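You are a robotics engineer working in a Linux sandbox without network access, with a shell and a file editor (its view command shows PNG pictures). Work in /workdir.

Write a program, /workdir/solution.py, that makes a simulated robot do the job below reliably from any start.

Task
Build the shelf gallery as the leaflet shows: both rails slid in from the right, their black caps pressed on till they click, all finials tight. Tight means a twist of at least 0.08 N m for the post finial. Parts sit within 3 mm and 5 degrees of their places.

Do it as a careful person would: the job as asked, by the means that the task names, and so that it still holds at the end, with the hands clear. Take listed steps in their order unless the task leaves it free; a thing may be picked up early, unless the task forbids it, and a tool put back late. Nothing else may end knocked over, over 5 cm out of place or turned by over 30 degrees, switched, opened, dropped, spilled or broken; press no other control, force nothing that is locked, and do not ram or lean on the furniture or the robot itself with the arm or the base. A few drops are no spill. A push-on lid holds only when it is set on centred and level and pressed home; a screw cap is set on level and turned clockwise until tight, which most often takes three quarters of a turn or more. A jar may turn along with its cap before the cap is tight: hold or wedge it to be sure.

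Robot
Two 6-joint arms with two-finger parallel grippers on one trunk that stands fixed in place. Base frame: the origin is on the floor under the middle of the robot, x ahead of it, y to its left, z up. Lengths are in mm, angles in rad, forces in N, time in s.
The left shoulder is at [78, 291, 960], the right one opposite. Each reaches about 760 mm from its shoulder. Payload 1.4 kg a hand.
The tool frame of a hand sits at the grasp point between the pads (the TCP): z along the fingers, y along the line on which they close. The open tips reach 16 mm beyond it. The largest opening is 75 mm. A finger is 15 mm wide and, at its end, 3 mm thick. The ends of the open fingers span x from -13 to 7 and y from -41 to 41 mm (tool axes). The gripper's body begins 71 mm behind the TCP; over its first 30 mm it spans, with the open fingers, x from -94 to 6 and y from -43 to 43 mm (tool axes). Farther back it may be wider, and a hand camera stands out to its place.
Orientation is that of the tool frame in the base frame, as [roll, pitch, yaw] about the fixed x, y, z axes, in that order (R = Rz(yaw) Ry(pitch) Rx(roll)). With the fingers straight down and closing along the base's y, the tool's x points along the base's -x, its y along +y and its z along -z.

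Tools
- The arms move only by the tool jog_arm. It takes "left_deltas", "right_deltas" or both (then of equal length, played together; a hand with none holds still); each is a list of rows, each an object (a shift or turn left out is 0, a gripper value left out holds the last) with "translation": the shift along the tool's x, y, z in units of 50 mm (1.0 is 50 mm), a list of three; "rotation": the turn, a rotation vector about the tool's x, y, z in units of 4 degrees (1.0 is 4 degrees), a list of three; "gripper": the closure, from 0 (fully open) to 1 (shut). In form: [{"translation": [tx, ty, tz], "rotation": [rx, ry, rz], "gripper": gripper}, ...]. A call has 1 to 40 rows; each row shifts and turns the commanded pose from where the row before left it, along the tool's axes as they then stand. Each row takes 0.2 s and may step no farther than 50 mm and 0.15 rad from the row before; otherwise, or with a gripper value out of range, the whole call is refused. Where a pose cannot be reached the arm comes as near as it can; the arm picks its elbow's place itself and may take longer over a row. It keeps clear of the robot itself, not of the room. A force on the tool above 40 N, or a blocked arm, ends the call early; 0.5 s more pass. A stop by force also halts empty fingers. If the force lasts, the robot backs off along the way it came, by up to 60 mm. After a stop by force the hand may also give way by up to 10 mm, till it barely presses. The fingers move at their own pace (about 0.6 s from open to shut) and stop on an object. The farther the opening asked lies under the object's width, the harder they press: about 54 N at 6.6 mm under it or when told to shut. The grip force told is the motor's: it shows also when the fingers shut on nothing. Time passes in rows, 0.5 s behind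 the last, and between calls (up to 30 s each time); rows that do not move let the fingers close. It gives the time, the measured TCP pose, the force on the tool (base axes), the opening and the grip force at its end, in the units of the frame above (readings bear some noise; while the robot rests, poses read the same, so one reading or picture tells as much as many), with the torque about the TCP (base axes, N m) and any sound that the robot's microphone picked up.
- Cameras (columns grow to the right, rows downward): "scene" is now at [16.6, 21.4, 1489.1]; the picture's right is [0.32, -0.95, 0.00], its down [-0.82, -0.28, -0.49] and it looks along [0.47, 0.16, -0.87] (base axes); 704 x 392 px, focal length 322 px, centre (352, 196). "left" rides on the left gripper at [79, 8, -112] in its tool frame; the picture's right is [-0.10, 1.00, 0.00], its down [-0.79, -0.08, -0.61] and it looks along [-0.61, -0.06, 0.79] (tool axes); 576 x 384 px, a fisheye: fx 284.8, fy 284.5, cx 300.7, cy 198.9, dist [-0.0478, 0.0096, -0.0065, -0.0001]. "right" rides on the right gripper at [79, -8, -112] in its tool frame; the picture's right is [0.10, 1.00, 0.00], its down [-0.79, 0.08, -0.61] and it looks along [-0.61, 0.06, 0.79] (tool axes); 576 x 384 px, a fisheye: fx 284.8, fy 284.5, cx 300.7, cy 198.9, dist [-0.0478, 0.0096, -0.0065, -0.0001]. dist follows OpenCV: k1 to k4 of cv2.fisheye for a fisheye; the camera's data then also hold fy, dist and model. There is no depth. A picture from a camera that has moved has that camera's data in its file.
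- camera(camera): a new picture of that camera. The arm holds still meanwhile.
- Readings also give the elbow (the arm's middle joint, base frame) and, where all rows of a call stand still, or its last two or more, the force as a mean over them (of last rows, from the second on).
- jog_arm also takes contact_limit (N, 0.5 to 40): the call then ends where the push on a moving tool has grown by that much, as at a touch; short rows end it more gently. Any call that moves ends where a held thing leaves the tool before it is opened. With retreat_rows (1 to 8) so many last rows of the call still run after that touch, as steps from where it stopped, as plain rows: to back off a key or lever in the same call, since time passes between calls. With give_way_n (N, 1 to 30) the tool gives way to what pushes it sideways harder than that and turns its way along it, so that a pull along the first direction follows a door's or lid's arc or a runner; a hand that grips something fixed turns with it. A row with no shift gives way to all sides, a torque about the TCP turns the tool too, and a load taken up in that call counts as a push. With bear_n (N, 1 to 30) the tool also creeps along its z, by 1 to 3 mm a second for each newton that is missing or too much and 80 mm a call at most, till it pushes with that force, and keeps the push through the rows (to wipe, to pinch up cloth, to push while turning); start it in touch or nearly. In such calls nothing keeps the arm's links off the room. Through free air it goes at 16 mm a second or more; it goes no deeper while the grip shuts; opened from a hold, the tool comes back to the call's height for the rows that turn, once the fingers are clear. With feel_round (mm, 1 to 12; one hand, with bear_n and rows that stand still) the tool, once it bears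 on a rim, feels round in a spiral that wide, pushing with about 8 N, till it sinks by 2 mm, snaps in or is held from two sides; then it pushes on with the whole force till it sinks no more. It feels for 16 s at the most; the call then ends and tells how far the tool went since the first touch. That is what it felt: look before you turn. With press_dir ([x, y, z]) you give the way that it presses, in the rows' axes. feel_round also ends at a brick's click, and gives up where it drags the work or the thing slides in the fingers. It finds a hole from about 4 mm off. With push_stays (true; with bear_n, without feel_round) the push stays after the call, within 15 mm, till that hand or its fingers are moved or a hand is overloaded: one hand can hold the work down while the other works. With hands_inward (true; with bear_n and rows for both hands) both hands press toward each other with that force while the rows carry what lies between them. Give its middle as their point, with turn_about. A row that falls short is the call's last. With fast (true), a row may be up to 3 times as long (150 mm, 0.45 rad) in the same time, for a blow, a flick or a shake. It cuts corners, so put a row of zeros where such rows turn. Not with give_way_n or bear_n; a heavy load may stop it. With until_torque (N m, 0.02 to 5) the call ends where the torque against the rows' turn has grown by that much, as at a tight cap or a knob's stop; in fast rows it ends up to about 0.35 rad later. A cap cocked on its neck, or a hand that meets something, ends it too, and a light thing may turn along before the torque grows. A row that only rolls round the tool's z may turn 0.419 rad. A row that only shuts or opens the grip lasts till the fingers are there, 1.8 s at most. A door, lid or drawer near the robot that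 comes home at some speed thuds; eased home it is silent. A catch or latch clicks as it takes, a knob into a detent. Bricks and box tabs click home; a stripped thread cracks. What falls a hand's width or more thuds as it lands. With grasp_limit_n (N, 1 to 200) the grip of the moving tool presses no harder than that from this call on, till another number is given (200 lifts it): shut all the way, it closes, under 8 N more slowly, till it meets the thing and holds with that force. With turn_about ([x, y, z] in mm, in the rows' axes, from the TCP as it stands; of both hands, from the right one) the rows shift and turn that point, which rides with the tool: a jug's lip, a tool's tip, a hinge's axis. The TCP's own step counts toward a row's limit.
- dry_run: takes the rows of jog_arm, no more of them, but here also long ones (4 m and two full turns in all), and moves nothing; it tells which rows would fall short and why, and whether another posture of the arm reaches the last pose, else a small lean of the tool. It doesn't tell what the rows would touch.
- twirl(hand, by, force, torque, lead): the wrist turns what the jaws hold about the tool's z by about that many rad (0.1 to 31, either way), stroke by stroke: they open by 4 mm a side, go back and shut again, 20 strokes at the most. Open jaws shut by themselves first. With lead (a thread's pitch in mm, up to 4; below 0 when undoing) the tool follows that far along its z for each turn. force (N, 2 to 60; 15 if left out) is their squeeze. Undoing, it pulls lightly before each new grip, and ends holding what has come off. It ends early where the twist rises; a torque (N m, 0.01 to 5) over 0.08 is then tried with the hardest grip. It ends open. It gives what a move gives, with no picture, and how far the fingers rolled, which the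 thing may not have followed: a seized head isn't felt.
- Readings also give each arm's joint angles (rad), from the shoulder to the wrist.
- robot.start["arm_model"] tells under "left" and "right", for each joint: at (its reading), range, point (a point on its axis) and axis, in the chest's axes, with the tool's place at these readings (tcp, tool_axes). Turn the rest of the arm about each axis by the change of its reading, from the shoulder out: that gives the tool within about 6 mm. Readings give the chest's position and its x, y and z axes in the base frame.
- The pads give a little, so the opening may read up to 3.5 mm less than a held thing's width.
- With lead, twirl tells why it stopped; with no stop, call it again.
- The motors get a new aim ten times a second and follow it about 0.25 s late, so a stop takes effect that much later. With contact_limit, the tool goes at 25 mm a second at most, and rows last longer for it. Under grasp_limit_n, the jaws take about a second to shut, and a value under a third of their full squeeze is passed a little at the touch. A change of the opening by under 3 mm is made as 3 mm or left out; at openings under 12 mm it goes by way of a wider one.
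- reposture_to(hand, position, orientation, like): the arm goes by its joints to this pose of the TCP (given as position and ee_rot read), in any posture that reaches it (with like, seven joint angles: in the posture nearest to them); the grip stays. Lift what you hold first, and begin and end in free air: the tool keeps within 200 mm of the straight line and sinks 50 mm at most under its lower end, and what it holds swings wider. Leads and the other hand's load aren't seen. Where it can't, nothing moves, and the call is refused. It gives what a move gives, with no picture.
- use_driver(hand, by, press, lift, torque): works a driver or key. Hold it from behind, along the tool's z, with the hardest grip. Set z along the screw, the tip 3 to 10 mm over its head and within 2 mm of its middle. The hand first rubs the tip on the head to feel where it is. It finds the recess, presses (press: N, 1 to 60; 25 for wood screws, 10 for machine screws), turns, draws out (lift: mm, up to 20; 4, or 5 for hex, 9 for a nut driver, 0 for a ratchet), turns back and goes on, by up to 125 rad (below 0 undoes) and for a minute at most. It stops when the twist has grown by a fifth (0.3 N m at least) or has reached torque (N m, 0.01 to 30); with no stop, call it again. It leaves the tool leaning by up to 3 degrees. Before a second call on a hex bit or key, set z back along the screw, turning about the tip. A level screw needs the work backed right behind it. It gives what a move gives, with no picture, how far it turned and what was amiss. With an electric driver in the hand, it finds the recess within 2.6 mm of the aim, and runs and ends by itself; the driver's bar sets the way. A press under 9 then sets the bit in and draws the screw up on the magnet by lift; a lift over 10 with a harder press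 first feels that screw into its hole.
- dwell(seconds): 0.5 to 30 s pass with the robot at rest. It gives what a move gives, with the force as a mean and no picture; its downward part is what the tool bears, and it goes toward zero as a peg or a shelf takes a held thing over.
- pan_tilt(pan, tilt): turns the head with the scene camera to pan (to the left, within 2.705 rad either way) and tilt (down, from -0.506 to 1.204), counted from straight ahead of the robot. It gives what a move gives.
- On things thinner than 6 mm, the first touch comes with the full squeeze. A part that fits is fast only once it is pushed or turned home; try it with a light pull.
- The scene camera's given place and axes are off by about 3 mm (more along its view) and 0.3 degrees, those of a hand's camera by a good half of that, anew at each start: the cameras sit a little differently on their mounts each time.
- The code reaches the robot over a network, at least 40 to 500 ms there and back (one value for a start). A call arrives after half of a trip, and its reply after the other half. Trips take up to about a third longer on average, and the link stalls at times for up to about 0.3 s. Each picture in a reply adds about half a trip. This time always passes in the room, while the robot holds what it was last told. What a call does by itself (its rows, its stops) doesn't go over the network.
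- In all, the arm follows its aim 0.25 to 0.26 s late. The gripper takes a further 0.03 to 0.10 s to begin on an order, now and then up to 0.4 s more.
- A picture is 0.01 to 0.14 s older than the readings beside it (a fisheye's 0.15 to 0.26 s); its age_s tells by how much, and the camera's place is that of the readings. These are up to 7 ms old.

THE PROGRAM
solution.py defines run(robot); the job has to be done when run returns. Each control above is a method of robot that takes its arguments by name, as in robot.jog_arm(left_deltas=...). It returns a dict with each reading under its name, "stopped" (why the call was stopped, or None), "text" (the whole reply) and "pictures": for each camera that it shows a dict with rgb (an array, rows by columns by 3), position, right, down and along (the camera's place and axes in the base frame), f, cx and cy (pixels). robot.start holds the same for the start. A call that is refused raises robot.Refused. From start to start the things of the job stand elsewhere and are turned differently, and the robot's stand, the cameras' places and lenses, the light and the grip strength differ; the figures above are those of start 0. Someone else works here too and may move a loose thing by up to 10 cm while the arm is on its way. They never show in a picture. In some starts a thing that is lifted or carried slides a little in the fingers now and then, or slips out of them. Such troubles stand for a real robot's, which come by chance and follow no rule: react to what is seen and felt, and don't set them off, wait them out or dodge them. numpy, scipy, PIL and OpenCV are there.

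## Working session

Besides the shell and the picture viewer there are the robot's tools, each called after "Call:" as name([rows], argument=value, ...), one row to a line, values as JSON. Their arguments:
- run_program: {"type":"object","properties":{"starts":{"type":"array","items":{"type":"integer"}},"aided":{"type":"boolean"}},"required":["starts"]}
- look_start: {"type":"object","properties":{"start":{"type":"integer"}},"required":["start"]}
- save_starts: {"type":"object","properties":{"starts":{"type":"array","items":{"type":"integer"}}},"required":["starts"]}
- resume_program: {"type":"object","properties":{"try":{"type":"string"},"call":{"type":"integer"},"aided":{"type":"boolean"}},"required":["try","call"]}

Start 0 reads:
time: 0.0
left_position: [297.2, 151.5, 999.2]
left_ee_rot: [3.14, 0.0, 3.14]
left_wrist_force: [-0.6, 0.6, 0.5]
left_torque: [-0.02, 0.04, 0.02]
left_finger_gap: 74.9
left_finger_force: 0.0
left_joint angles: [0.487, 0.178, 0.0, 1.555, 1.41, 1.573, 0.485]
left_elbow: [118.9, 269.0, 1219.9]
right_position: [335.5, -513.6, 950.8]
right_ee_rot: [-3.128, 0.0, 3.14]
right_wrist_force: [0.2, 1.2, 0.3]
right_torque: [0.01, 0.04, -0.01]
right_finger_gap: 74.9
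right_finger_force: 0.1
right_joint angles: [-0.585, 0.431, 0.0, 1.414, 1.288, 1.583, -0.583]
right_elbow: [169.0, -372.0, 1200.1]
chest position: [-0.0, -0.1, 960.0]
chest axes: [[1.0, 0.0004, 0.0], [-0.0004, 1.0, 0.0], [0.0, 0.0, 1.0]]
head pan, tilt: [0.33, 1.054]
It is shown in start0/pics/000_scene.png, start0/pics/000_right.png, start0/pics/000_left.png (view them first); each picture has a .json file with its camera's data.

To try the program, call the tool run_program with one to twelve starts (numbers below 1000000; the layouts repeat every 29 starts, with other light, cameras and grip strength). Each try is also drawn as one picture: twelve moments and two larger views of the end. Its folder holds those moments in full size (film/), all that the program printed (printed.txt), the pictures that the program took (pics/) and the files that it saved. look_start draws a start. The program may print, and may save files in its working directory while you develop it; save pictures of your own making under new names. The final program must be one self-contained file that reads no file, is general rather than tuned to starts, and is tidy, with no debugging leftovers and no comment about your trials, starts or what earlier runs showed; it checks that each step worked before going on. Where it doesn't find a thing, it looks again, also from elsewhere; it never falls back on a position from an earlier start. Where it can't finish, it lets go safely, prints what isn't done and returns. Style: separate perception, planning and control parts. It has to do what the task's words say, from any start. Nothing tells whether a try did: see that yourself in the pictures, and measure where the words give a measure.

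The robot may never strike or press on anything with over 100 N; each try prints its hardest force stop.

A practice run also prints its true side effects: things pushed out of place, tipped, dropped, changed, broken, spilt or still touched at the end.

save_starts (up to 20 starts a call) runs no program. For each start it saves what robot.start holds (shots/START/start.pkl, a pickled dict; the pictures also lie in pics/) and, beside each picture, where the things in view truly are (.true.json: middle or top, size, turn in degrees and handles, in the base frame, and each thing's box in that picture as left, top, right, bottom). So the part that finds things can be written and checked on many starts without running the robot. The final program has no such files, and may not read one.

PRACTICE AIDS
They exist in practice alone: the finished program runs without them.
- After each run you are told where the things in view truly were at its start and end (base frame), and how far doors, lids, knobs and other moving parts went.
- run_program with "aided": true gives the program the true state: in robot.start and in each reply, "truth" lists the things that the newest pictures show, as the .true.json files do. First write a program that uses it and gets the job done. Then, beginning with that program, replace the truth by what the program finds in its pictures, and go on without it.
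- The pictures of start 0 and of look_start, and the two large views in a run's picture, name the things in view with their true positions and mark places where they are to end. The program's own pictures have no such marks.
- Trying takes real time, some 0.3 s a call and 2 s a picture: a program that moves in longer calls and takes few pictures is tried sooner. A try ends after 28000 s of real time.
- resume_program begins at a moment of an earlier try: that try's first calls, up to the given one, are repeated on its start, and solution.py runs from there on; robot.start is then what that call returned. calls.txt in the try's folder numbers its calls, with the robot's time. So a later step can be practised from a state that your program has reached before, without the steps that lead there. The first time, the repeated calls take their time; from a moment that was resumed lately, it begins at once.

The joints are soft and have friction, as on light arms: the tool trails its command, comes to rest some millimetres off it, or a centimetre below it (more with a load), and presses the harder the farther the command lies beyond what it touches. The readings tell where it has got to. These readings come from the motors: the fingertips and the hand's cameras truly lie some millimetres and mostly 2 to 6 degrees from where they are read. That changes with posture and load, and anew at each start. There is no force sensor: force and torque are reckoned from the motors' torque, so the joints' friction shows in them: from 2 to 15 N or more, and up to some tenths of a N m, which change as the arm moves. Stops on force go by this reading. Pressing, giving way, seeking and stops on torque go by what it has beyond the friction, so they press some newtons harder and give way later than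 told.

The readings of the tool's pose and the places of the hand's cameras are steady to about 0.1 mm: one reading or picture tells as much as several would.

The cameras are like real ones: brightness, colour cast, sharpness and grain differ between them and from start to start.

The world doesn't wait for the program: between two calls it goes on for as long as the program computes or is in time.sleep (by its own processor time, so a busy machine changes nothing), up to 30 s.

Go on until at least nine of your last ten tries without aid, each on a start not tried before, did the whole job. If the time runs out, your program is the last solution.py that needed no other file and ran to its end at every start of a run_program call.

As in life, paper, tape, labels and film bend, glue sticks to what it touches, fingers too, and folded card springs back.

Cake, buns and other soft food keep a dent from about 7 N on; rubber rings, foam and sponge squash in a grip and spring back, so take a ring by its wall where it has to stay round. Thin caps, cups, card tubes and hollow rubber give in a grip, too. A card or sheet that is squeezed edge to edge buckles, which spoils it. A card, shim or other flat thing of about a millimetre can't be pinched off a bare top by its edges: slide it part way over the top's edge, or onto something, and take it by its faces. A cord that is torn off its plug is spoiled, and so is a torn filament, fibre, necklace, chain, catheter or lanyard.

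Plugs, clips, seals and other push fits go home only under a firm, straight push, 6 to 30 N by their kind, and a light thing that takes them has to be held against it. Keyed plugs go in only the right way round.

```bash
cd /workdir; ls -laR . | head -50; for f in start0/pics/*.json; do echo $f; cat $f; echo; done; nproc; free -g; python3 -V
```

```text
.:
total 16
drwxr-xr-x  4 agent agent 4096 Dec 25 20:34 .
drwxr-xr-x 22 root  root  4096 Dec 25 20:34 ..
drwxr-xr-x  2 agent agent 4096 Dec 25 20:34 pics
drwxr-xr-x  3 agent agent 4096 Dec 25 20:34 start0

./pics:
total 8
drwxr-xr-x 2 agent agent 4096 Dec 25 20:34 .
drwxr-xr-x 4 agent agent 4096 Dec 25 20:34 ..

./start0:
total 12
drwxr-xr-x 3 agent agent 4096 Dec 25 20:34 .
drwxr-xr-x 4 agent agent 4096 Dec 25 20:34 ..
drwxr-xr-x 2 agent agent 4096 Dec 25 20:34 pics

./start0/pics:
total 1032
drwxr-xr-x 2 agent agent   4096 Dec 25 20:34 .
drwxr-xr-x 3 agent agent   4096 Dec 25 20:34 ..
-rw-r--r-- 1 agent agent    272 Jan  1  1970 000_left.json
-rw-r--r-- 1 agent agent 341173 Jan  1  1970 000_left.png
-rw-r--r-- 1 agent agent    274 Jan  1  1970 000_right.json
-rw-r--r-- 1 agent agent 319592 Jan  1  1970 000_right.png
-rw-r--r-- 1 agent agent    193 Jan  1  1970 000_scene.json
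-rw-r--r-- 1 agent agent 367455 Jan  1  1970 000_scene.png
start0/pics/000_left.json
{"position": [217.5, 158.7, 1112.3], "right": [0.0994, 0.9951, 0.0036], "down": [0.7869, -0.0808, 0.6117], "along": [0.609, -0.058, -0.791], "f": 284.8, "cx": 300.7, "cy": 198.9, "fy": 284.5, "dist": [-0.0478, 0.0096, -0.0065, -0.0001], "model": "fisheye", "age_s": 0.167}
start0/pics/000_right.json
{"position": [256.7, -520.1, 1064.1], "right": [-0.0961, 0.9953, -0.0123], "down": [0.7876, 0.0836, 0.6105], "along": [0.6087, 0.049, -0.792], "f": 284.8, "cx": 300.7, "cy": 198.9, "fy": 284.5, "dist": [-0.0478, 0.0096, -0.0065, -0.0001], "model": "fisheye", "age_s": 0.215}
start0/pics/000_scene.json
{"position": [16.6, 21.4, 1489.1], "right": [0.3248, -0.9458, 0.0], "down": [-0.8224, -0.2824, -0.4938], "along": [0.467, 0.1604, -0.8696], "f": 322.2, "cx": 352.0, "cy": 196.0, "age_s": 0.021}
2
               total        used        free      shared  buff/cache   available
Mem:               3           0           3           0           0           3
Swap:              0           0           0
Python 3.13.15
```

View /workdir/start0/pics/000_scene.png

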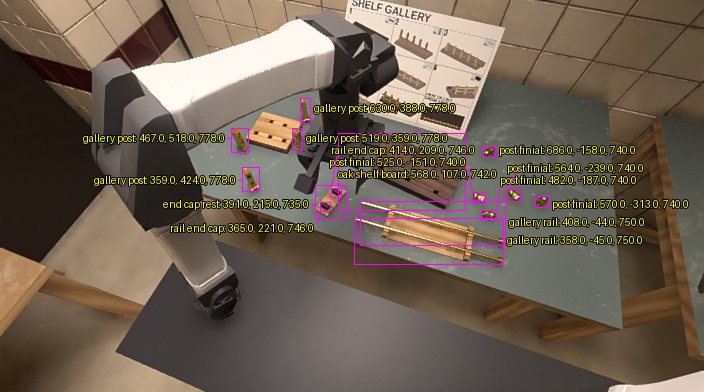

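View /workdir/start0/pics/000_right.png

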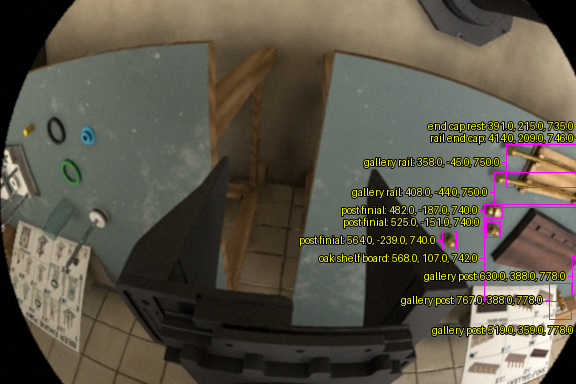

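View /workdir/start0/pics/000_left.png

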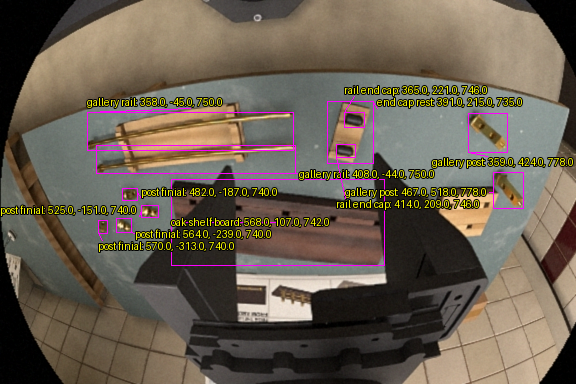

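Call:
save_starts(starts=[0,1,2,3,4,5,6,7,8,9,10,11,12,13,14])

```text
shots/0: start.pkl, pics/000_scene.true.json, pics/000_right.true.json, pics/000_left.true.json
shots/1: start.pkl, pics/000_scene.true.json, pics/000_right.true.json, pics/000_left.true.json
shots/2: start.pkl, pics/000_scene.true.json, pics/000_right.true.json, pics/000_left.true.json
shots/3: start.pkl, pics/000_scene.true.json, pics/000_right.true.json, pics/000_left.true.json
shots/4: start.pkl, pics/000_scene.true.json, pics/000_right.true.json, pics/000_left.true.json
shots/5: start.pkl, pics/000_scene.true.json, pics/000_right.true.json, pics/000_left.true.json
shots/6: start.pkl, pics/000_scene.true.json, pics/000_right.true.json, pics/000_left.true.json
shots/7: start.pkl, pics/000_scene.true.json, pics/000_right.true.json, pics/000_left.true.json
shots/8: start.pkl, pics/000_scene.true.json, pics/000_right.true.json, pics/000_left.true.json
shots/9: start.pkl, pics/000_scene.true.json, pics/000_right.true.json, pics/000_left.true.json
shots/10: start.pkl, pics/000_scene.true.json, pics/000_right.true.json, pics/000_left.true.json
shots/11: start.pkl, pics/000_scene.true.json, pics/000_right.true.json, pics/000_left.true.json
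shots/12: start.pkl, pics/000_scene.true.json, pics/000_right.true.json, pics/000_left.true.json
shots/13: start.pkl, pics/000_scene.true.json, pics/000_right.true.json, pics/000_left.true.json
shots/14: start.pkl, pics/000_scene.true.json, pics/000_right.true.json, pics/000_left.true.json
```

Call:
look_start(start=1)

```text
time: 0.0
left_position: [274.8, 190.0, 1014.5]
left_ee_rot: [3.135, -0.005, -3.142]
left_wrist_force: [-0.1, 0.5, -0.5]
left_torque: [-0.04, -0.05, 0.0]
left_finger_gap: 75.0
left_finger_force: 0.2
left_joint angles: [0.405, 0.049, 0.0, 1.641, 1.461, 1.574, 0.405]
left_elbow: [90.0, 287.1, 1224.0]
right_position: [258.6, -87.2, 996.4]
right_ee_rot: [-3.141, 0.002, -3.141]
right_wrist_force: [-0.2, 1.2, -1.3]
right_torque: [-0.03, -0.03, -0.01]
right_finger_gap: 75.0
right_finger_force: 0.0
right_joint angles: [0.719, 0.194, 0.0, 1.546, 1.4, 1.571, 0.719]
right_elbow: [113.0, -253.1, 1218.7]
chest position: [0.1, -0.1, 960.0]
chest axes: [[1.0, 0.0, 0.0], [0.0, 1.0, 0.0], [0.0, 0.0, 1.0]]
head pan, tilt: [0.426, 1.087]
pictures: runs/002_start1/pics/000_scene.png, runs/002_start1/pics/000_right.png, runs/002_start1/pics/000_left.png
```

```bash
cd /workdir; ls -R shots/0 runs; cat shots/0/pics/000_scene.true.json; echo; python3 -c "
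import pickle
s=pickle.load(open('shots/0/start.pkl','rb'))
for k,v in s.items():
    if k!='pictures': print(k,':',v)
for k,v in s['pictures'].items():
    print(k,{a:(b if a!='rgb' else b.shape) for a,b in v.items()})
"; pip list 2>/dev/null
```

```text
runs:
002_start1

runs/002_start1:
pics

runs/002_start1/pics:
000_left.json
000_left.png
000_right.json
000_right.png
000_scene.json
000_scene.png

shots/0:
pics
start.pkl

shots/0/pics:
000_left.json
000_left.png
000_left.true.json
000_right.json
000_right.png
000_right.true.json
000_scene.json
000_scene.png
000_scene.true.json
{"time_s": 0.0, "things": [{"name": "oak shelf board", "centre": [568.0, 107.0, 742.0], "size": [400.0, 140.0, 24.0], "yaw": -100.0, "tilt": 0, "foot_top_z": [730.0, 754.0], "box": [338, 133, 465, 210]}, {"name": "gallery post", "centre": [630.0, 388.0, 778.0], "size": [24.0, 24.0, 96.0], "yaw": 119.0, "tilt": 0, "foot_top_z": [730.0, 826.0], "box": [300, 98, 310, 123]}, {"name": "gallery post", "centre": [767.0, 388.0, 778.0], "size": [24.0, 24.0, 96.0], "yaw": -156.0, "tilt": 0, "foot_top_z": [730.0, 826.0]}, {"name": "gallery post", "centre": [359.0, 424.0, 778.0], "size": [24.0, 24.0, 96.0], "yaw": 55.0, "tilt": 0, "foot_top_z": [730.0, 826.0], "box": [242, 167, 259, 191]}, {"name": "gallery post", "centre": [467.0, 518.0, 778.0], "size": [24.0, 24.0, 96.0], "yaw": 90.0, "tilt": 0, "foot_top_z": [730.0, 826.0], "box": [231, 128, 248, 152]}, {"name": "gallery post", "centre": [519.0, 359.0, 778.0], "size": [24.0, 24.0, 96.0], "yaw": 173.0, "tilt": 0, "foot_top_z": [730.0, 826.0], "box": [292, 128, 302, 150]}, {"name": "gallery rail", "centre": [358.0, -45.0, 750.0], "size": [16.0, 16.0, 363.0], "yaw": -179.0, "tilt": 90, "foot_top_z": [741.0, 759.0], "box": [354, 218, 503, 264]}, {"name": "gallery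 rail", "centre": [408.0, -44.0, 750.0], "size": [16.0, 16.0, 363.0], "yaw": -179.0, "tilt": 90, "foot_top_z": [741.0, 759.0], "box": [360, 201, 505, 245]}, {"name": "post finial", "centre": [482.0, -187.0, 740.0], "size": [21.0, 21.0, 32.0], "yaw": -82.0, "tilt": 96, "foot_top_z": [728.0, 752.0], "box": [481, 210, 496, 219]}, {"name": "post finial", "centre": [525.0, -151.0, 740.0], "size": [21.0, 21.0, 32.0], "yaw": 68.0, "tilt": 96, "foot_top_z": [728.0, 752.0], "box": [472, 192, 485, 203]}, {"name": "post finial", "centre": [564.0, -239.0, 740.0], "size": [21.0, 21.0, 32.0], "yaw": 49.0, "tilt": 96, "foot_top_z": [728.0, 752.0], "box": [507, 189, 521, 201]}, {"name": "post finial", "centre": [686.0, -158.0, 740.0], "size": [21.0, 21.0, 32.0], "yaw": 144.0, "tilt": 96, "foot_top_z": [728.0, 752.0], "box": [483, 146, 495, 157]}, {"name": "post finial", "centre": [570.0, -313.0, 740.0], "size": [21.0, 21.0, 32.0], "yaw": -33.0, "tilt": 96, "foot_top_z": [728.0, 752.0], "box": [535, 196, 548, 207]}, {"name": "rail end cap", "centre": [365.0, 221.0, 746.0], "size": [16.0, 15.0, 24.0], "yaw": 166.0, "tilt": 90, "foot_top_z": [737.0, 755.0], "box": [320, 202, 330, 211]}, {"name": "rail end cap", "centre": [414.0, 209.0, 746.0], "size": [16.0, 15.0, 24.0], "yaw": 166.0, "tilt": 90, "foot_top_z": [737.0, 755.0], "box": [331, 188, 341, 197]}, {"name": "end cap rest", "centre": [391.0, 215.0, 735.0], "size": [40.0, 90.0, 11.0], "yaw": -104.0, "tilt": 0, "foot_top_z": [730.0, 740.0], "box": [315, 185, 346, 218]}]}
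stopped : None
text : time: 0.0
left_position: [297.2, 151.5, 999.2]
left_ee_rot: [3.14, 0.0, 3.14]
left_wrist_force: [-0.6, 0.6, 0.5]
left_torque: [-0.02, 0.04, 0.02]
left_finger_gap: 74.9
left_finger_force: 0.0
left_joint angles: [0.487, 0.178, 0.0, 1.555, 1.41, 1.573, 0.485]
left_elbow: [118.9, 269.0, 1219.9]
right_position: [335.5, -513.6, 950.8]
right_ee_rot: [-3.128, 0.0, 3.14]
right_wrist_force: [0.2, 1.2, 0.3]
right_torque: [0.01, 0.04, -0.01]
right_finger_gap: 74.9
right_finger_force: 0.1
right_joint angles: [-0.585, 0.431, 0.0, 1.414, 1.288, 1.583, -0.583]
right_elbow: [169.0, -372.0, 1200.1]
chest position: [-0.0, -0.1, 960.0]
chest axes: [[1.0, 0.0004, 0.0], [-0.0004, 1.0, 0.0], [0.0, 0.0, 1.0]]
head pan, tilt: [0.33, 1.054]
time : 0.0
left_position : [297.2, 151.5, 999.2]
left_ee_rot : [3.14, 0.0, 3.14]
left_wrist_force : [-0.6, 0.6, 0.5]
left_torque : [-0.02, 0.04, 0.02]
left_finger_gap : 74.9
left_finger_force : 0.0
left_joint angles : [0.487, 0.178, 0.0, 1.555, 1.41, 1.573, 0.485]
left_elbow : [118.9, 269.0, 1219.9]
right_position : [335.5, -513.6, 950.8]
right_ee_rot : [-3.128, 0.0, 3.14]
right_wrist_force : [0.2, 1.2, 0.3]
right_torque : [0.01, 0.04, -0.01]
right_finger_gap : 74.9
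right_finger_force : 0.1
right_joint angles : [-0.585, 0.431, 0.0, 1.414, 1.288, 1.583, -0.583]
right_elbow : [169.0, -372.0, 1200.1]
chest position : [-0.0, -0.1, 960.0]
chest axes : [[1.0, 0.0004, 0.0], [-0.0004, 1.0, 0.0], [0.0, 0.0, 1.0]]
head pan, tilt : [0.33, 1.054]
arm_model : {'left': {'at': [0.4873, 0.1782, 0.0, 1.55456, 1.40953, 1.57272, 0.48433], 'range': [[-2.58309, 3.01942], [-1.53589, 2.05949], [0.0, 0.0], [0.03491, 3.05433], [-1.53589, 1.53589], [0.03491, 3.10669], [-2.05949, 2.05949]], 'point': [[60.0, 300.0, -40.9], [77.7, 290.6, 0.0], [77.7, 290.6, 0.0], [119.0, 268.7, 259.8], [341.2, 150.9, 279.6], [376.1, 132.5, 205.5], [341.2, 151.1, 170.3]], 'axis': [[0.0, 0.0, -1.0], [0.4683, 0.8836, 0.0], [0.0, 0.0, 0.0], [0.4683, 0.8836, 0.0], [0.4683, 0.8836, 0.0], [0.8836, -0.4683, -0.0006], [-0.0004, -0.002, 1.0]], 'slides': [False, False, False, False, False, False, False], 'tcp': [297.2, 151.5, 39.2], 'tool_axes': [[-1.0, 0.003, -0.0004], [0.003, 1.0, 0.002], [0.0004, 0.002, -1.0]]}, 'right': {'at': [-0.58521, 0.43197, 0.0, 1.41389, 1.28858, 1.58249, -0.58329], 'range': [[-2.58309, 3.01942], [-1.53589, 2.05949], [0.0, 0.0], [0.03491, 3.05433], [-1.53589, 1.53589], [0.03491, 3.10669], [-2.05949, 2.05949]], 'point': [[60.0, -300.0, -40.9], [76.7, -311.0, 0.0], [76.7, -311.0, 0.0], [168.8, -372.1, 239.8], [379.0, -511.3, 231.0], [412.3, -533.5, 157.3], [379.4, -512.1, 121.7]], 'axis': [[0.0, 0.0, 1.0], [0.5524, 0.8336, 0.0], [0.0, 0.0, 0.0], [0.5524, 0.8336, 0.0], [0.5524, 0.8336, 0.0], [-0.8336, 0.5524, -0.0072], [-0.0004, -0.0137, -0.9999]], 'slides': [False, False, False, False, False, False, False], 'tcp': [335.3, -513.8, -9.3], 'tool_axes': [[-1.0, 0.0021, 0.0004], [0.0021, 0.9999, -0.0137], [-0.0004, -0.0137, -0.9999]]}}
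scene {'position': array([  16.6,   21.4, 1489.1]), 'right': array([ 0.3248, -0.9458,  0.    ]), 'down': array([-0.8224, -0.2824, -0.4938]), 'along': array([ 0.467 ,  0.1604, -0.8696]), 'f': 322.2, 'cx': 352.0, 'cy': 196.0, 'age_s': 0.021, 'rgb': (392, 704, 3)}
right {'position': array([ 256.7, -520.1, 1064.1]), 'right': array([-0.0961,  0.9953, -0.0123]), 'down': array([0.7876, 0.0836, 0.6105]), 'along': array([ 0.6087,  0.049 , -0.792 ]), 'f': 284.8, 'cx': 300.7, 'cy': 198.9, 'fy': 284.5, 'dist': array([-0.0478,  0.0096, -0.0065, -0.0001]), 'model': 'fisheye', 'age_s': 0.215, 'rgb': (384, 576, 3)}
left {'position': array([ 217.5,  158.7, 1112.3]), 'right': array([0.0994, 0.9951, 0.0036]), 'down': array([ 0.7869, -0.0808,  0.6117]), 'along': array([ 0.609, -0.058, -0.791]), 'f': 284.8, 'cx': 300.7, 'cy': 198.9, 'fy': 284.5, 'dist': array([-0.0478,  0.0096, -0.0065, -0.0001]), 'model': 'fisheye', 'age_s': 0.167, 'rgb': (384, 576, 3)}
```

View /workdir/runs/002_start1/pics/000_scene.png

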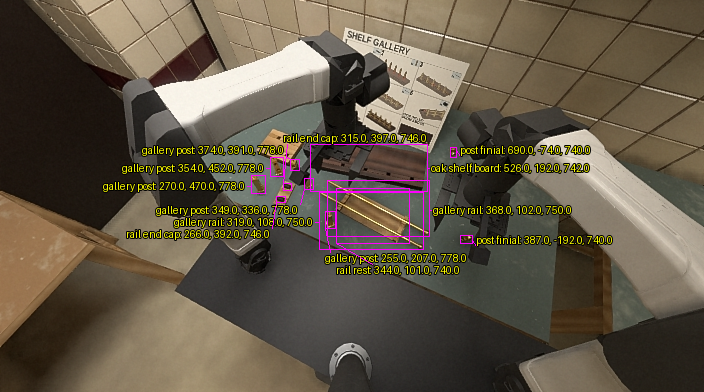

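Call:
save_starts(starts=[15,16,17,18,19,20,21,22,23,24,25,26,27,28])

```text
shots/15: start.pkl, pics/000_scene.true.json, pics/000_right.true.json, pics/000_left.true.json
shots/16: start.pkl, pics/000_scene.true.json, pics/000_right.true.json, pics/000_left.true.json
shots/17: start.pkl, pics/000_scene.true.json, pics/000_right.true.json, pics/000_left.true.json
shots/18: start.pkl, pics/000_scene.true.json, pics/000_right.true.json, pics/000_left.true.json
shots/19: start.pkl, pics/000_scene.true.json, pics/000_right.true.json, pics/000_left.true.json
shots/20: start.pkl, pics/000_scene.true.json, pics/000_right.true.json, pics/000_left.true.json
shots/21: start.pkl, pics/000_scene.true.json, pics/000_right.true.json, pics/000_left.true.json
shots/22: start.pkl, pics/000_scene.true.json, pics/000_right.true.json, pics/000_left.true.json
shots/23: start.pkl, pics/000_scene.true.json, pics/000_right.true.json, pics/000_left.true.json
shots/24: start.pkl, pics/000_scene.true.json, pics/000_right.true.json, pics/000_left.true.json
shots/25: start.pkl, pics/000_scene.true.json, pics/000_right.true.json, pics/000_left.true.json
shots/26: start.pkl, pics/000_scene.true.json, pics/000_right.true.json, pics/000_left.true.json
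shots/27: start.pkl, pics/000_scene.true.json, pics/000_right.true.json, pics/000_left.true.json
shots/28: start.pkl, pics/000_scene.true.json, pics/000_right.true.json, pics/000_left.true.json
```

```bash
cd /workdir; mkdir -p v; python3 -c "
from PIL import Image
im=Image.open('shots/0/pics/000_scene.png').crop((210,0,570,280)); im.resize((1440,1120),Image.LANCZOS).save('v/a.png')
im=Image.open('shots/0/pics/000_left.png').rotate(180); im.resize((1440,960),Image.LANCZOS).save('v/b.png')
"; python3 -c "import cv2,scipy,numpy; print(cv2.__version__,scipy.__version__,numpy.__version__)"; python3 -c "import matplotlib"; python3 -c "import torch"; python3 -c "import mujoco"; which gcc g++ cc
```

```text
4.12.0 1.16.1 2.3.5Traceback (most recent call last):
  File "<string>", line 1, in <module>
    import matplotlib
ModuleNotFoundError: No module named 'matplotlib'
Traceback (most recent call last):
  File "<string>", line 1, in <module>
    import torch
ModuleNotFoundError: No module named 'torch'
which: no gcc in (/usr/local/sbin:/usr/local/bin:/usr/sbin:/usr/bin:/sbin:/bin)
which: no g++ in (/usr/local/sbin:/usr/local/bin:/usr/sbin:/usr/bin:/sbin:/bin)
which: no cc in (/usr/local/sbin:/usr/local/bin:/usr/sbin:/usr/bin:/sbin:/bin)
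```

View /workdir/v/a.png

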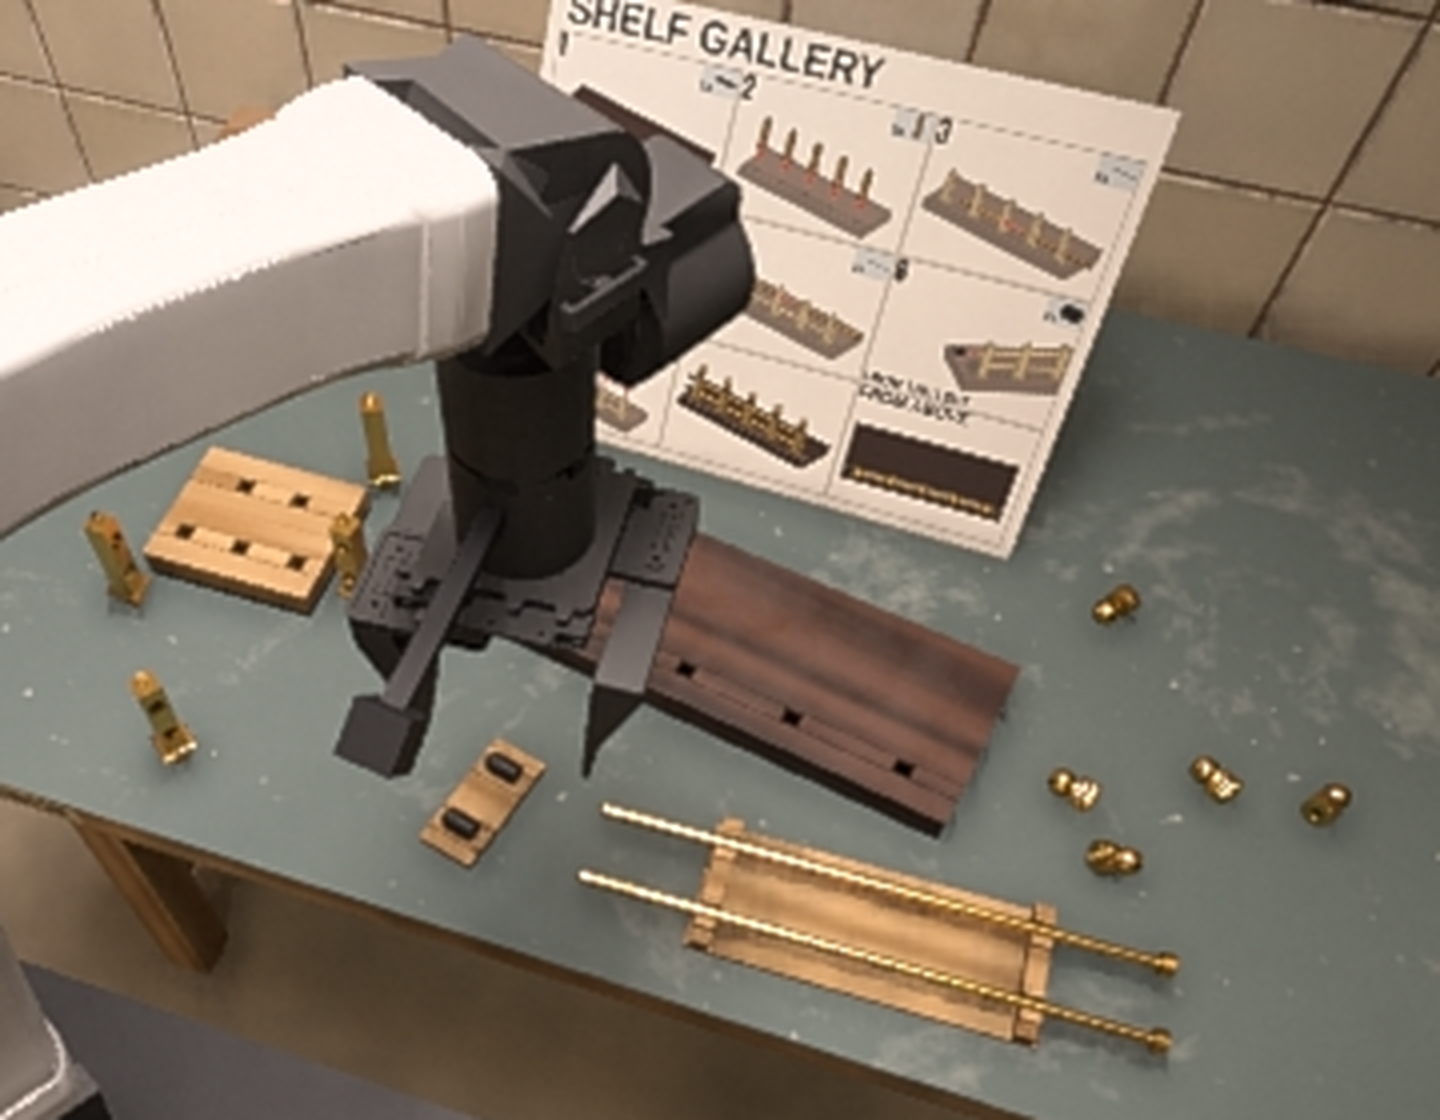

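View /workdir/v/b.png

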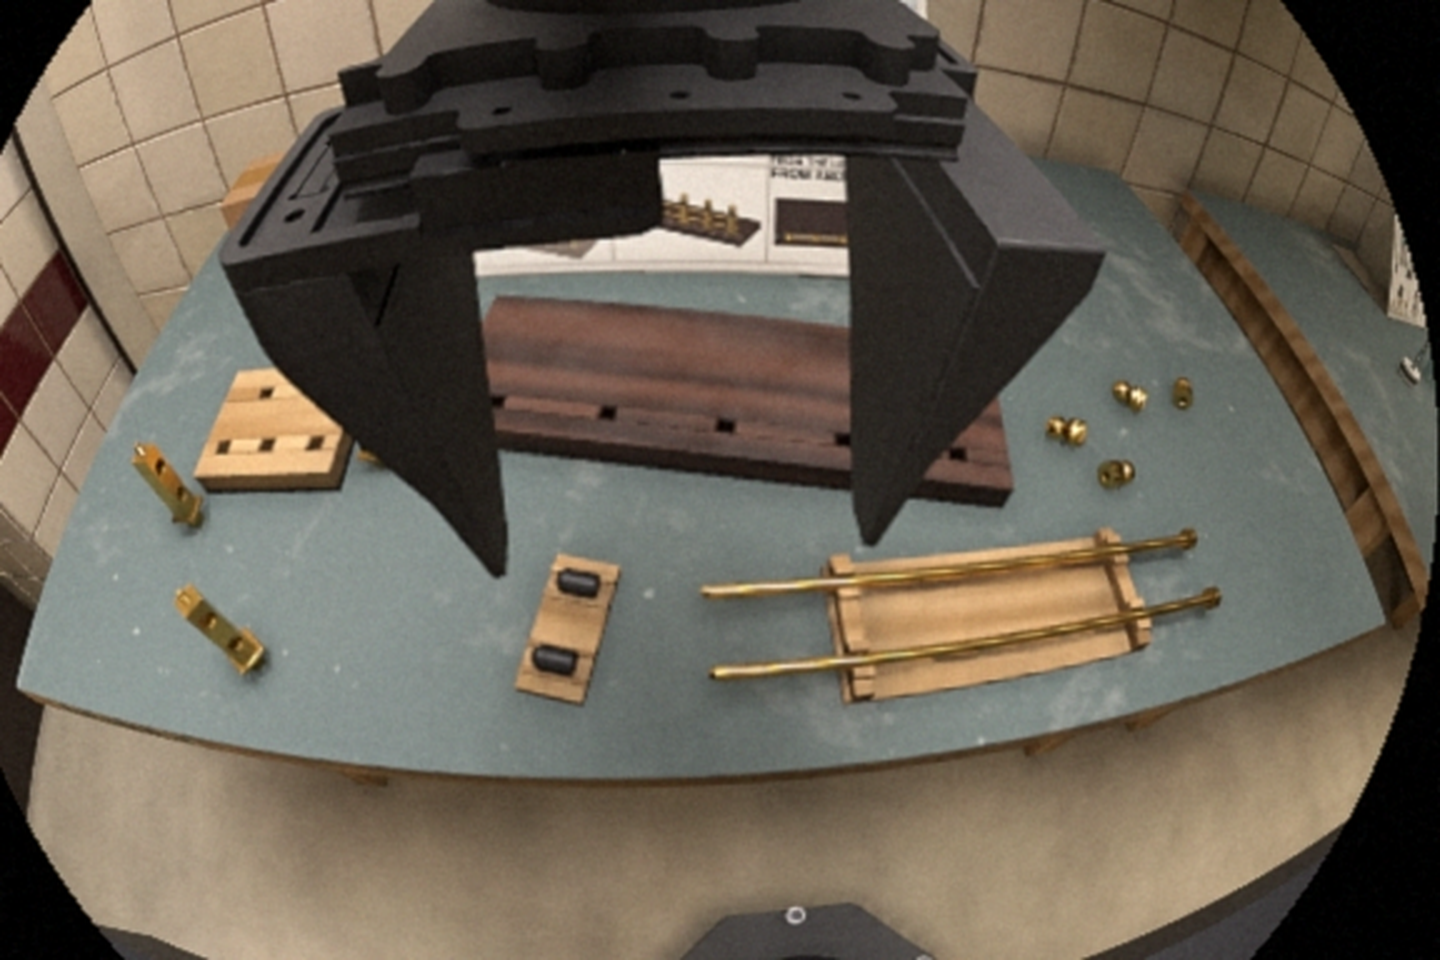

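```bash
cd /workdir; cat > stats.py <<'E'
import json,pickle,glob
for s in range(29):
    th={}
    for c in ('scene','left','right'):
        for t in json.load(open(f'shots/{s}/pics/000_{c}.true.json'))['things']:
            th[(t['name'],tuple(t['centre']))]=t
    st=pickle.load(open(f'shots/{s}/start.pkl','rb'))
    print('---',s,st['left_position'],st['right_position'],st['head pan, tilt'],st['chest position'])
    by={}
    for (n,c),t in th.items(): by.setdefault(n,[]).append(t)
    for n in sorted(by):
        print('  ',n,by[n][0]['size'],' '.join(f"({t['centre'][0]:.0f},{t['centre'][1]:.0f},{t['centre'][2]:.0f};{t['yaw']:.0f},{t['tilt']})" for t in by[n]))
E
python3 stats.py
```

```text
--- 0 [297.2, 151.5, 999.2] [335.5, -513.6, 950.8] [0.33, 1.054] [-0.0, -0.1, 960.0]
   end cap rest [40.0, 90.0, 11.0] (391,215,735;-104,0)
   gallery post [24.0, 24.0, 96.0] (630,388,778;119,0) (767,388,778;-156,0) (359,424,778;55,0) (467,518,778;90,0) (519,359,778;173,0)
   gallery rail [16.0, 16.0, 363.0] (358,-45,750;-179,90) (408,-44,750;-179,90)
   oak shelf board [400.0, 140.0, 24.0] (568,107,742;-100,0)
   post finial [21.0, 21.0, 32.0] (482,-187,740;-82,96) (525,-151,740;68,96) (564,-239,740;49,96) (686,-158,740;144,96) (570,-313,740;-33,96)
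   rail end cap [16.0, 15.0, 24.0] (365,221,746;166,90) (414,209,746;166,90)
--- 1 [274.8, 190.0, 1014.5] [258.6, -87.2, 996.4] [0.426, 1.087] [0.1, -0.1, 960.0]
   gallery post [24.0, 24.0, 96.0] (374,391,778;-168,0) (349,336,778;158,0) (255,207,778;139,0) (354,452,778;49,0) (270,470,778;131,0)
   gallery rail [16.0, 16.0, 363.0] (319,108,750;174,90) (368,102,750;174,90)
   oak shelf board [400.0, 140.0, 24.0] (526,192,742;-79,0)
   post finial [21.0, 21.0, 32.0] (431,-90,740;81,96) (483,-140,740;43,96) (387,-192,740;-51,96) (589,-124,740;175,96) (690,-74,740;-161,96)
   rail end cap [16.0, 15.0, 24.0] (266,392,746;-174,90) (315,397,746;-174,90)
   rail rest [220.0, 90.0, 21.0] (344,101,740;-96,0)
--- 2 [331.4, 519.5, 952.9] [259.4, -468.8, 1021.9] [0.333, 0.88] [-0.1, -0.1, 960.2]
   end cap rest [40.0, 90.0, 11.0] (354,357,735;-102,0)
   gallery post [24.0, 24.0, 96.0] (627,537,778;-15,0) (315,470,778;167,0) (681,294,778;57,0) (614,240,778;91,0) (372,545,778;124,0)
   gallery rail [16.0, 16.0, 363.0] (311,53,750;178,90) (361,52,750;178,90)
   oak shelf board [400.0, 140.0, 24.0] (496,101,742;-88,0)
   post finial [21.0, 21.0, 32.0] (458,-147,740;-153,96) (410,-274,740;-3,96) (515,-266,740;-170,96) (619,-62,740;94,96) (553,-326,746;81,0)
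   rail end cap [16.0, 15.0, 24.0] (328,363,746;168,90) (377,352,746;168,90)
--- 3 [313.7, 544.6, 953.0] [309.5, -124.3, 953.4] [0.105, 1.07] [0.0, -0.1, 960.1]
   gallery post [24.0, 24.0, 96.0] (470,643,778;118,0) (674,308,778;-33,0) (589,554,778;-81,0) (530,552,778;-156,0) (659,465,778;-26,0)
   gallery rail [16.0, 16.0, 363.0] (267,30,750;-172,90) (316,37,750;-172,90)
   oak shelf board [400.0, 140.0, 24.0] (509,91,742;108,0)
   post finial [21.0, 21.0, 32.0] (360,-185,740;-54,96) (348,-278,740;-41,96) (370,-336,740;174,96) (463,-264,740;178,96) (439,-304,740;-10,96)
   post holder [130.0, 110.0, 24.0] (450,455,742;-90,0)
   rail end cap [16.0, 15.0, 24.0] (270,354,746;-160,90) (317,372,746;-160,90)
--- 4 [278.8, 575.0, 953.5] [320.3, -90.4, 952.9] [0.072, 0.92] [-0.1, 0.1, 959.9]
   gallery post [24.0, 24.0, 96.0] (554,485,778;-10,0) (609,413,778;58,0) (432,640,778;-24,0) (539,435,778;-70,0) (256,262,778;106,0)
   gallery rail [16.0, 16.0, 363.0] (271,28,750;177,90) (321,26,750;177,90)
   oak shelf board [400.0, 140.0, 24.0] (503,129,742;-68,0)
   post finial [21.0, 21.0, 32.0] (488,-143,740;61,96) (439,-254,740;-99,96) (506,-337,740;-120,96) (689,-80,740;-77,96) (604,-114,740;20,96)
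   rail end cap [16.0, 15.0, 24.0] (326,393,746;171,90) (375,385,746;171,90)
   rail rest [220.0, 90.0, 21.0] (296,23,740;-93,0)
--- 5 [297.0, 152.5, 987.3] [280.6, -434.5, 988.0] [0.286, 1.152] [0.1, 0.0, 959.9]
   gallery post [24.0, 24.0, 96.0] (316,336,778;148,0) (320,255,778;-141,0) (371,491,778;-64,0) (541,655,778;-62,0) (663,605,778;-150,0)
   gallery rail [16.0, 16.0, 363.0] (323,-1,750;-174,90) (372,4,750;-174,90)
   oak shelf board [400.0, 140.0, 24.0] (557,171,742;109,0)
   post finial [21.0, 21.0, 32.0] (514,-79,740;-70,96) (508,-197,740;-55,96) (374,-226,740;-108,96) (604,-123,740;-18,96) (722,-226,740;-42,96)
   rail end cap [16.0, 15.0, 24.0] (346,419,746;-180,90) (396,419,746;-180,90)
   rail rest [220.0, 90.0, 21.0] (349,-2,740;-84,0)
--- 6 [309.7, 124.1, 1008.1] [316.0, -104.7, 952.9] [0.082, 1.133] [-0.2, -0.1, 960.2]
   gallery post [24.0, 24.0, 96.0] (201,241,778;67,0) (217,476,778;-8,0) (380,387,778;-176,0) (498,326,778;-81,0) (264,273,778;129,0)
   gallery rail [16.0, 16.0, 363.0] (210,24,750;179,90) (260,23,750;179,90)
   oak shelf board [400.0, 140.0, 24.0] (415,81,742;-81,0)
   post finial [21.0, 21.0, 32.0] (308,-178,740;11,96) (405,-266,740;72,96) (423,-200,740;74,96) (652,-156,740;117,96) (607,-280,740;-151,96)
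   rail end cap [16.0, 15.0, 24.0] (210,405,746;152,90) (254,382,746;152,90)
   rail rest [220.0, 90.0, 21.0] (235,20,740;-91,0)
--- 7 [312.4, 117.9, 952.0] [304.6, -136.2, 1004.9] [-0.026, 1.112] [0.1, -0.1, 959.9]
   gallery post [24.0, 24.0, 96.0] (239,232,778;-12,0) (571,388,778;-61,0) (327,203,778;49,0) (634,495,778;-70,0) (502,363,740;-158,93)
   gallery rail [16.0, 16.0, 363.0] (267,-32,750;180,90) (317,-32,750;180,90)
   oak shelf board [400.0, 140.0, 24.0] (479,65,742;-83,0)
   post finial [21.0, 21.0, 32.0] (390,-232,740;-32,96) (323,-286,740;123,96) (532,-393,740;-84,96) (565,-215,740;-83,96) (465,-228,740;37,96)
   rail end cap [16.0, 15.0, 24.0] (265,293,746;-179,90) (315,294,746;-179,90)
   rail rest [220.0, 90.0, 21.0] (292,-35,740;-90,0)
--- 8 [295.1, 296.5, 951.6] [381.5, -437.8, 948.4] [0.302, 1.159] [0.0, -0.1, 960.0]
   gallery post [24.0, 24.0, 96.0] (546,429,778;-80,0) (581,283,778;81,0) (344,618,778;85,0) (566,355,778;-121,0) (314,330,778;69,0)
   gallery rail [16.0, 16.0, 363.0] (245,117,750;180,90) (295,117,750;180,90)
   oak shelf board [400.0, 140.0, 24.0] (443,186,742;-88,0)
   post finial [21.0, 21.0, 32.0] (530,-54,740;-173,96) (533,-131,740;-162,96) (537,-246,740;92,96) (713,-135,740;-123,96) (533,-194,740;-172,96)
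   rail end cap [16.0, 15.0, 24.0] (294,503,746;-159,90) (340,520,746;-159,90)
   rail rest [220.0, 90.0, 21.0] (270,113,740;-90,0)
--- 9 [310.7, 120.3, 953.5] [248.5, -483.0, 977.5] [-0.073, 0.983] [0.2, 0.0, 959.9]
   end cap rest [40.0, 90.0, 11.0] (319,247,735;-81,0)
   gallery post [24.0, 24.0, 96.0] (490,293,778;-6,0) (365,512,778;-100,0) (743,321,778;43,0) (393,364,778;-161,0) (400,244,778;-20,0)
   gallery rail [16.0, 16.0, 363.0] (313,-35,750;-172,90) (363,-28,750;-172,90)
   oak shelf board [400.0, 140.0, 24.0] (535,55,742;82,0)
   post finial [21.0, 21.0, 32.0] (619,-223,740;79,96) (554,-247,740;73,96) (520,-343,740;-57,96) (658,-320,740;-125,96) (541,-410,740;-168,96)
   rail end cap [16.0, 15.0, 24.0] (293,243,746;-171,90) (342,250,746;-171,90)
--- 10 [252.5, 475.1, 1009.6] [361.2, -161.1, 952.7] [-0.075, 0.988] [0.1, -0.1, 960.0]
   gallery post [24.0, 24.0, 96.0] (622,330,778;-90,0) (265,260,778;-141,0) (620,468,778;-38,0) (208,305,778;178,0) (557,317,778;118,0)
   gallery rail [16.0, 16.0, 363.0] (224,35,750;-180,90) (274,36,750;-180,90)
   oak shelf board [400.0, 140.0, 24.0] (446,73,742;-87,0)
   post finial [21.0, 21.0, 32.0] (409,-251,740;-176,96) (375,-213,740;0,96) (344,-264,740;121,96) (524,-195,746;114,0) (606,-267,740;63,96)
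   post holder [130.0, 110.0, 24.0] (400,455,742;-90,0)
   rail end cap [16.0, 15.0, 24.0] (299,323,746;177,90) (349,320,746;177,90)
--- 11 [268.8, 456.7, 951.6] [317.3, -538.6, 952.3] [0.108, 0.984] [-0.1, -0.0, 960.0]
   end cap rest [40.0, 90.0, 11.0] (390,326,735;-82,0)
   gallery post [24.0, 24.0, 96.0] (500,307,778;47,0) (555,295,778;145,0) (451,434,778;-4,0) (460,247,778;110,0) (382,427,778;78,0)
   gallery rail [16.0, 16.0, 363.0] (410,-49,750;-174,90) (460,-44,750;-174,90)
   oak shelf board [400.0, 140.0, 24.0] (598,50,742;-88,0)
   post finial [21.0, 21.0, 32.0] (549,-239,740;-17,96) (552,-389,740;-65,96) (660,-444,740;17,96) (611,-231,740;174,96) (686,-233,740;35,96)
   rail end cap [16.0, 15.0, 24.0] (364,322,746;-172,90) (414,330,746;-172,90)
--- 12 [326.4, 222.7, 981.8] [295.9, -410.7, 978.5] [0.173, 1.094] [-0.1, 0.0, 960.1]
   gallery post [24.0, 24.0, 96.0] (243,520,778;-19,0) (603,344,778;178,0) (348,604,778;-75,0) (266,326,778;161,0) (203,328,778;117,0)
   gallery rail [16.0, 16.0, 363.0] (224,106,750;176,90) (274,103,750;176,90)
   oak shelf board [400.0, 140.0, 24.0] (408,150,742;-91,0)
   post finial [21.0, 21.0, 32.0] (456,-142,740;72,96) (418,-278,740;-149,96) (500,-365,740;64,96) (693,-103,740;-155,96) (595,-129,740;-18,96)
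   rail end cap [16.0, 15.0, 24.0] (219,440,746;171,90) (269,433,746;171,90)
   rail rest [220.0, 90.0, 21.0] (249,101,740;-94,0)
--- 13 [319.4, 536.5, 952.0] [312.2, -117.9, 986.1] [0.054, 1.061] [0.1, -0.0, 960.0]
   gallery post [24.0, 24.0, 96.0] (561,391,778;-138,0) (378,481,778;-99,0) (382,273,778;94,0) (456,245,778;-112,0) (692,243,778;-36,0)
   gallery rail [16.0, 16.0, 363.0] (343,46,750;-180,90) (393,47,750;-180,90)
   oak shelf board [400.0, 140.0, 24.0] (566,155,742;-91,0)
   post finial [21.0, 21.0, 32.0] (683,-116,740;176,96) (424,-212,740;57,96) (520,-366,740;129,96) (684,-179,740;-23,96) (768,-297,740;-98,96)
   rail end cap [16.0, 15.0, 24.0] (399,335,746;-170,90) (448,344,746;-170,90)
   rail rest [220.0, 90.0, 21.0] (368,43,740;-90,0)
--- 14 [324.7, 81.4, 951.7] [332.4, -212.3, 951.9] [0.185, 1.082] [-0.2, -0.1, 959.8]
   gallery post [24.0, 24.0, 96.0] (637,368,778;-72,0) (602,250,778;29,0) (298,200,778;88,0) (404,287,778;65,0) (338,486,778;-167,0)
   gallery rail [16.0, 16.0, 363.0] (253,-44,750;175,90) (303,-49,750;175,90)
   oak shelf board [400.0, 140.0, 24.0] (480,5,742;-84,0)
   post finial [21.0, 21.0, 32.0] (502,-282,740;-90,96) (401,-255,740;-11,96) (457,-321,740;128,96) (569,-245,740;-92,96) (578,-430,740;33,96)
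   rail end cap [16.0, 15.0, 24.0] (267,277,746;160,90) (314,260,746;160,90)
   rail rest [220.0, 90.0, 21.0] (278,-50,740;-95,0)
--- 15 [326.1, 221.3, 987.2] [294.6, -411.3, 950.3] [0.213, 1.028] [-0.1, 0.1, 960.2]
   gallery post [24.0, 24.0, 96.0] (604,462,778;95,0) (554,458,778;-71,0) (374,390,778;-39,0) (627,298,778;152,0) (445,680,778;70,0)
   gallery rail [16.0, 16.0, 363.0] (314,133,750;175,90) (364,128,750;175,90)
   oak shelf board [400.0, 140.0, 24.0] (499,213,742;-87,0)
   post finial [21.0, 21.0, 32.0] (503,-27,740;-167,96) (424,-118,740;-168,96) (501,-217,740;86,96) (649,-84,740;-108,96) (652,-154,740;-128,96)
   rail end cap [16.0, 15.0, 24.0] (310,493,746;158,90) (356,474,746;158,90)
   rail rest [220.0, 90.0, 21.0] (339,127,740;-95,0)Traceback (most recent call last):
  File "/workdir/stats.py", line 8, in <module>
    print('---',s,st['left_position'],st['right_position'],st['head pan, tilt'],st['chest position'])
                                                           ~~^^^^^^^^^^^^^^^^^^
KeyError: 'head pan, tilt'
```

```bash
cd /workdir; python3 -c "
from PIL import Image
for k in range(2):
    W=Image.new('RGB',(1600,1500))
    for i in range(15):
        s=k*15+i
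        if s>28: break
        im=Image.open(f'shots/{s}/pics/000_scene.png').resize((533,297),Image.LANCZOS)
        W.paste(im,((i%3)*533,(i//3)*300))
    W.save(f'v/m{k}.png')
"
```

```text
(no output)
```

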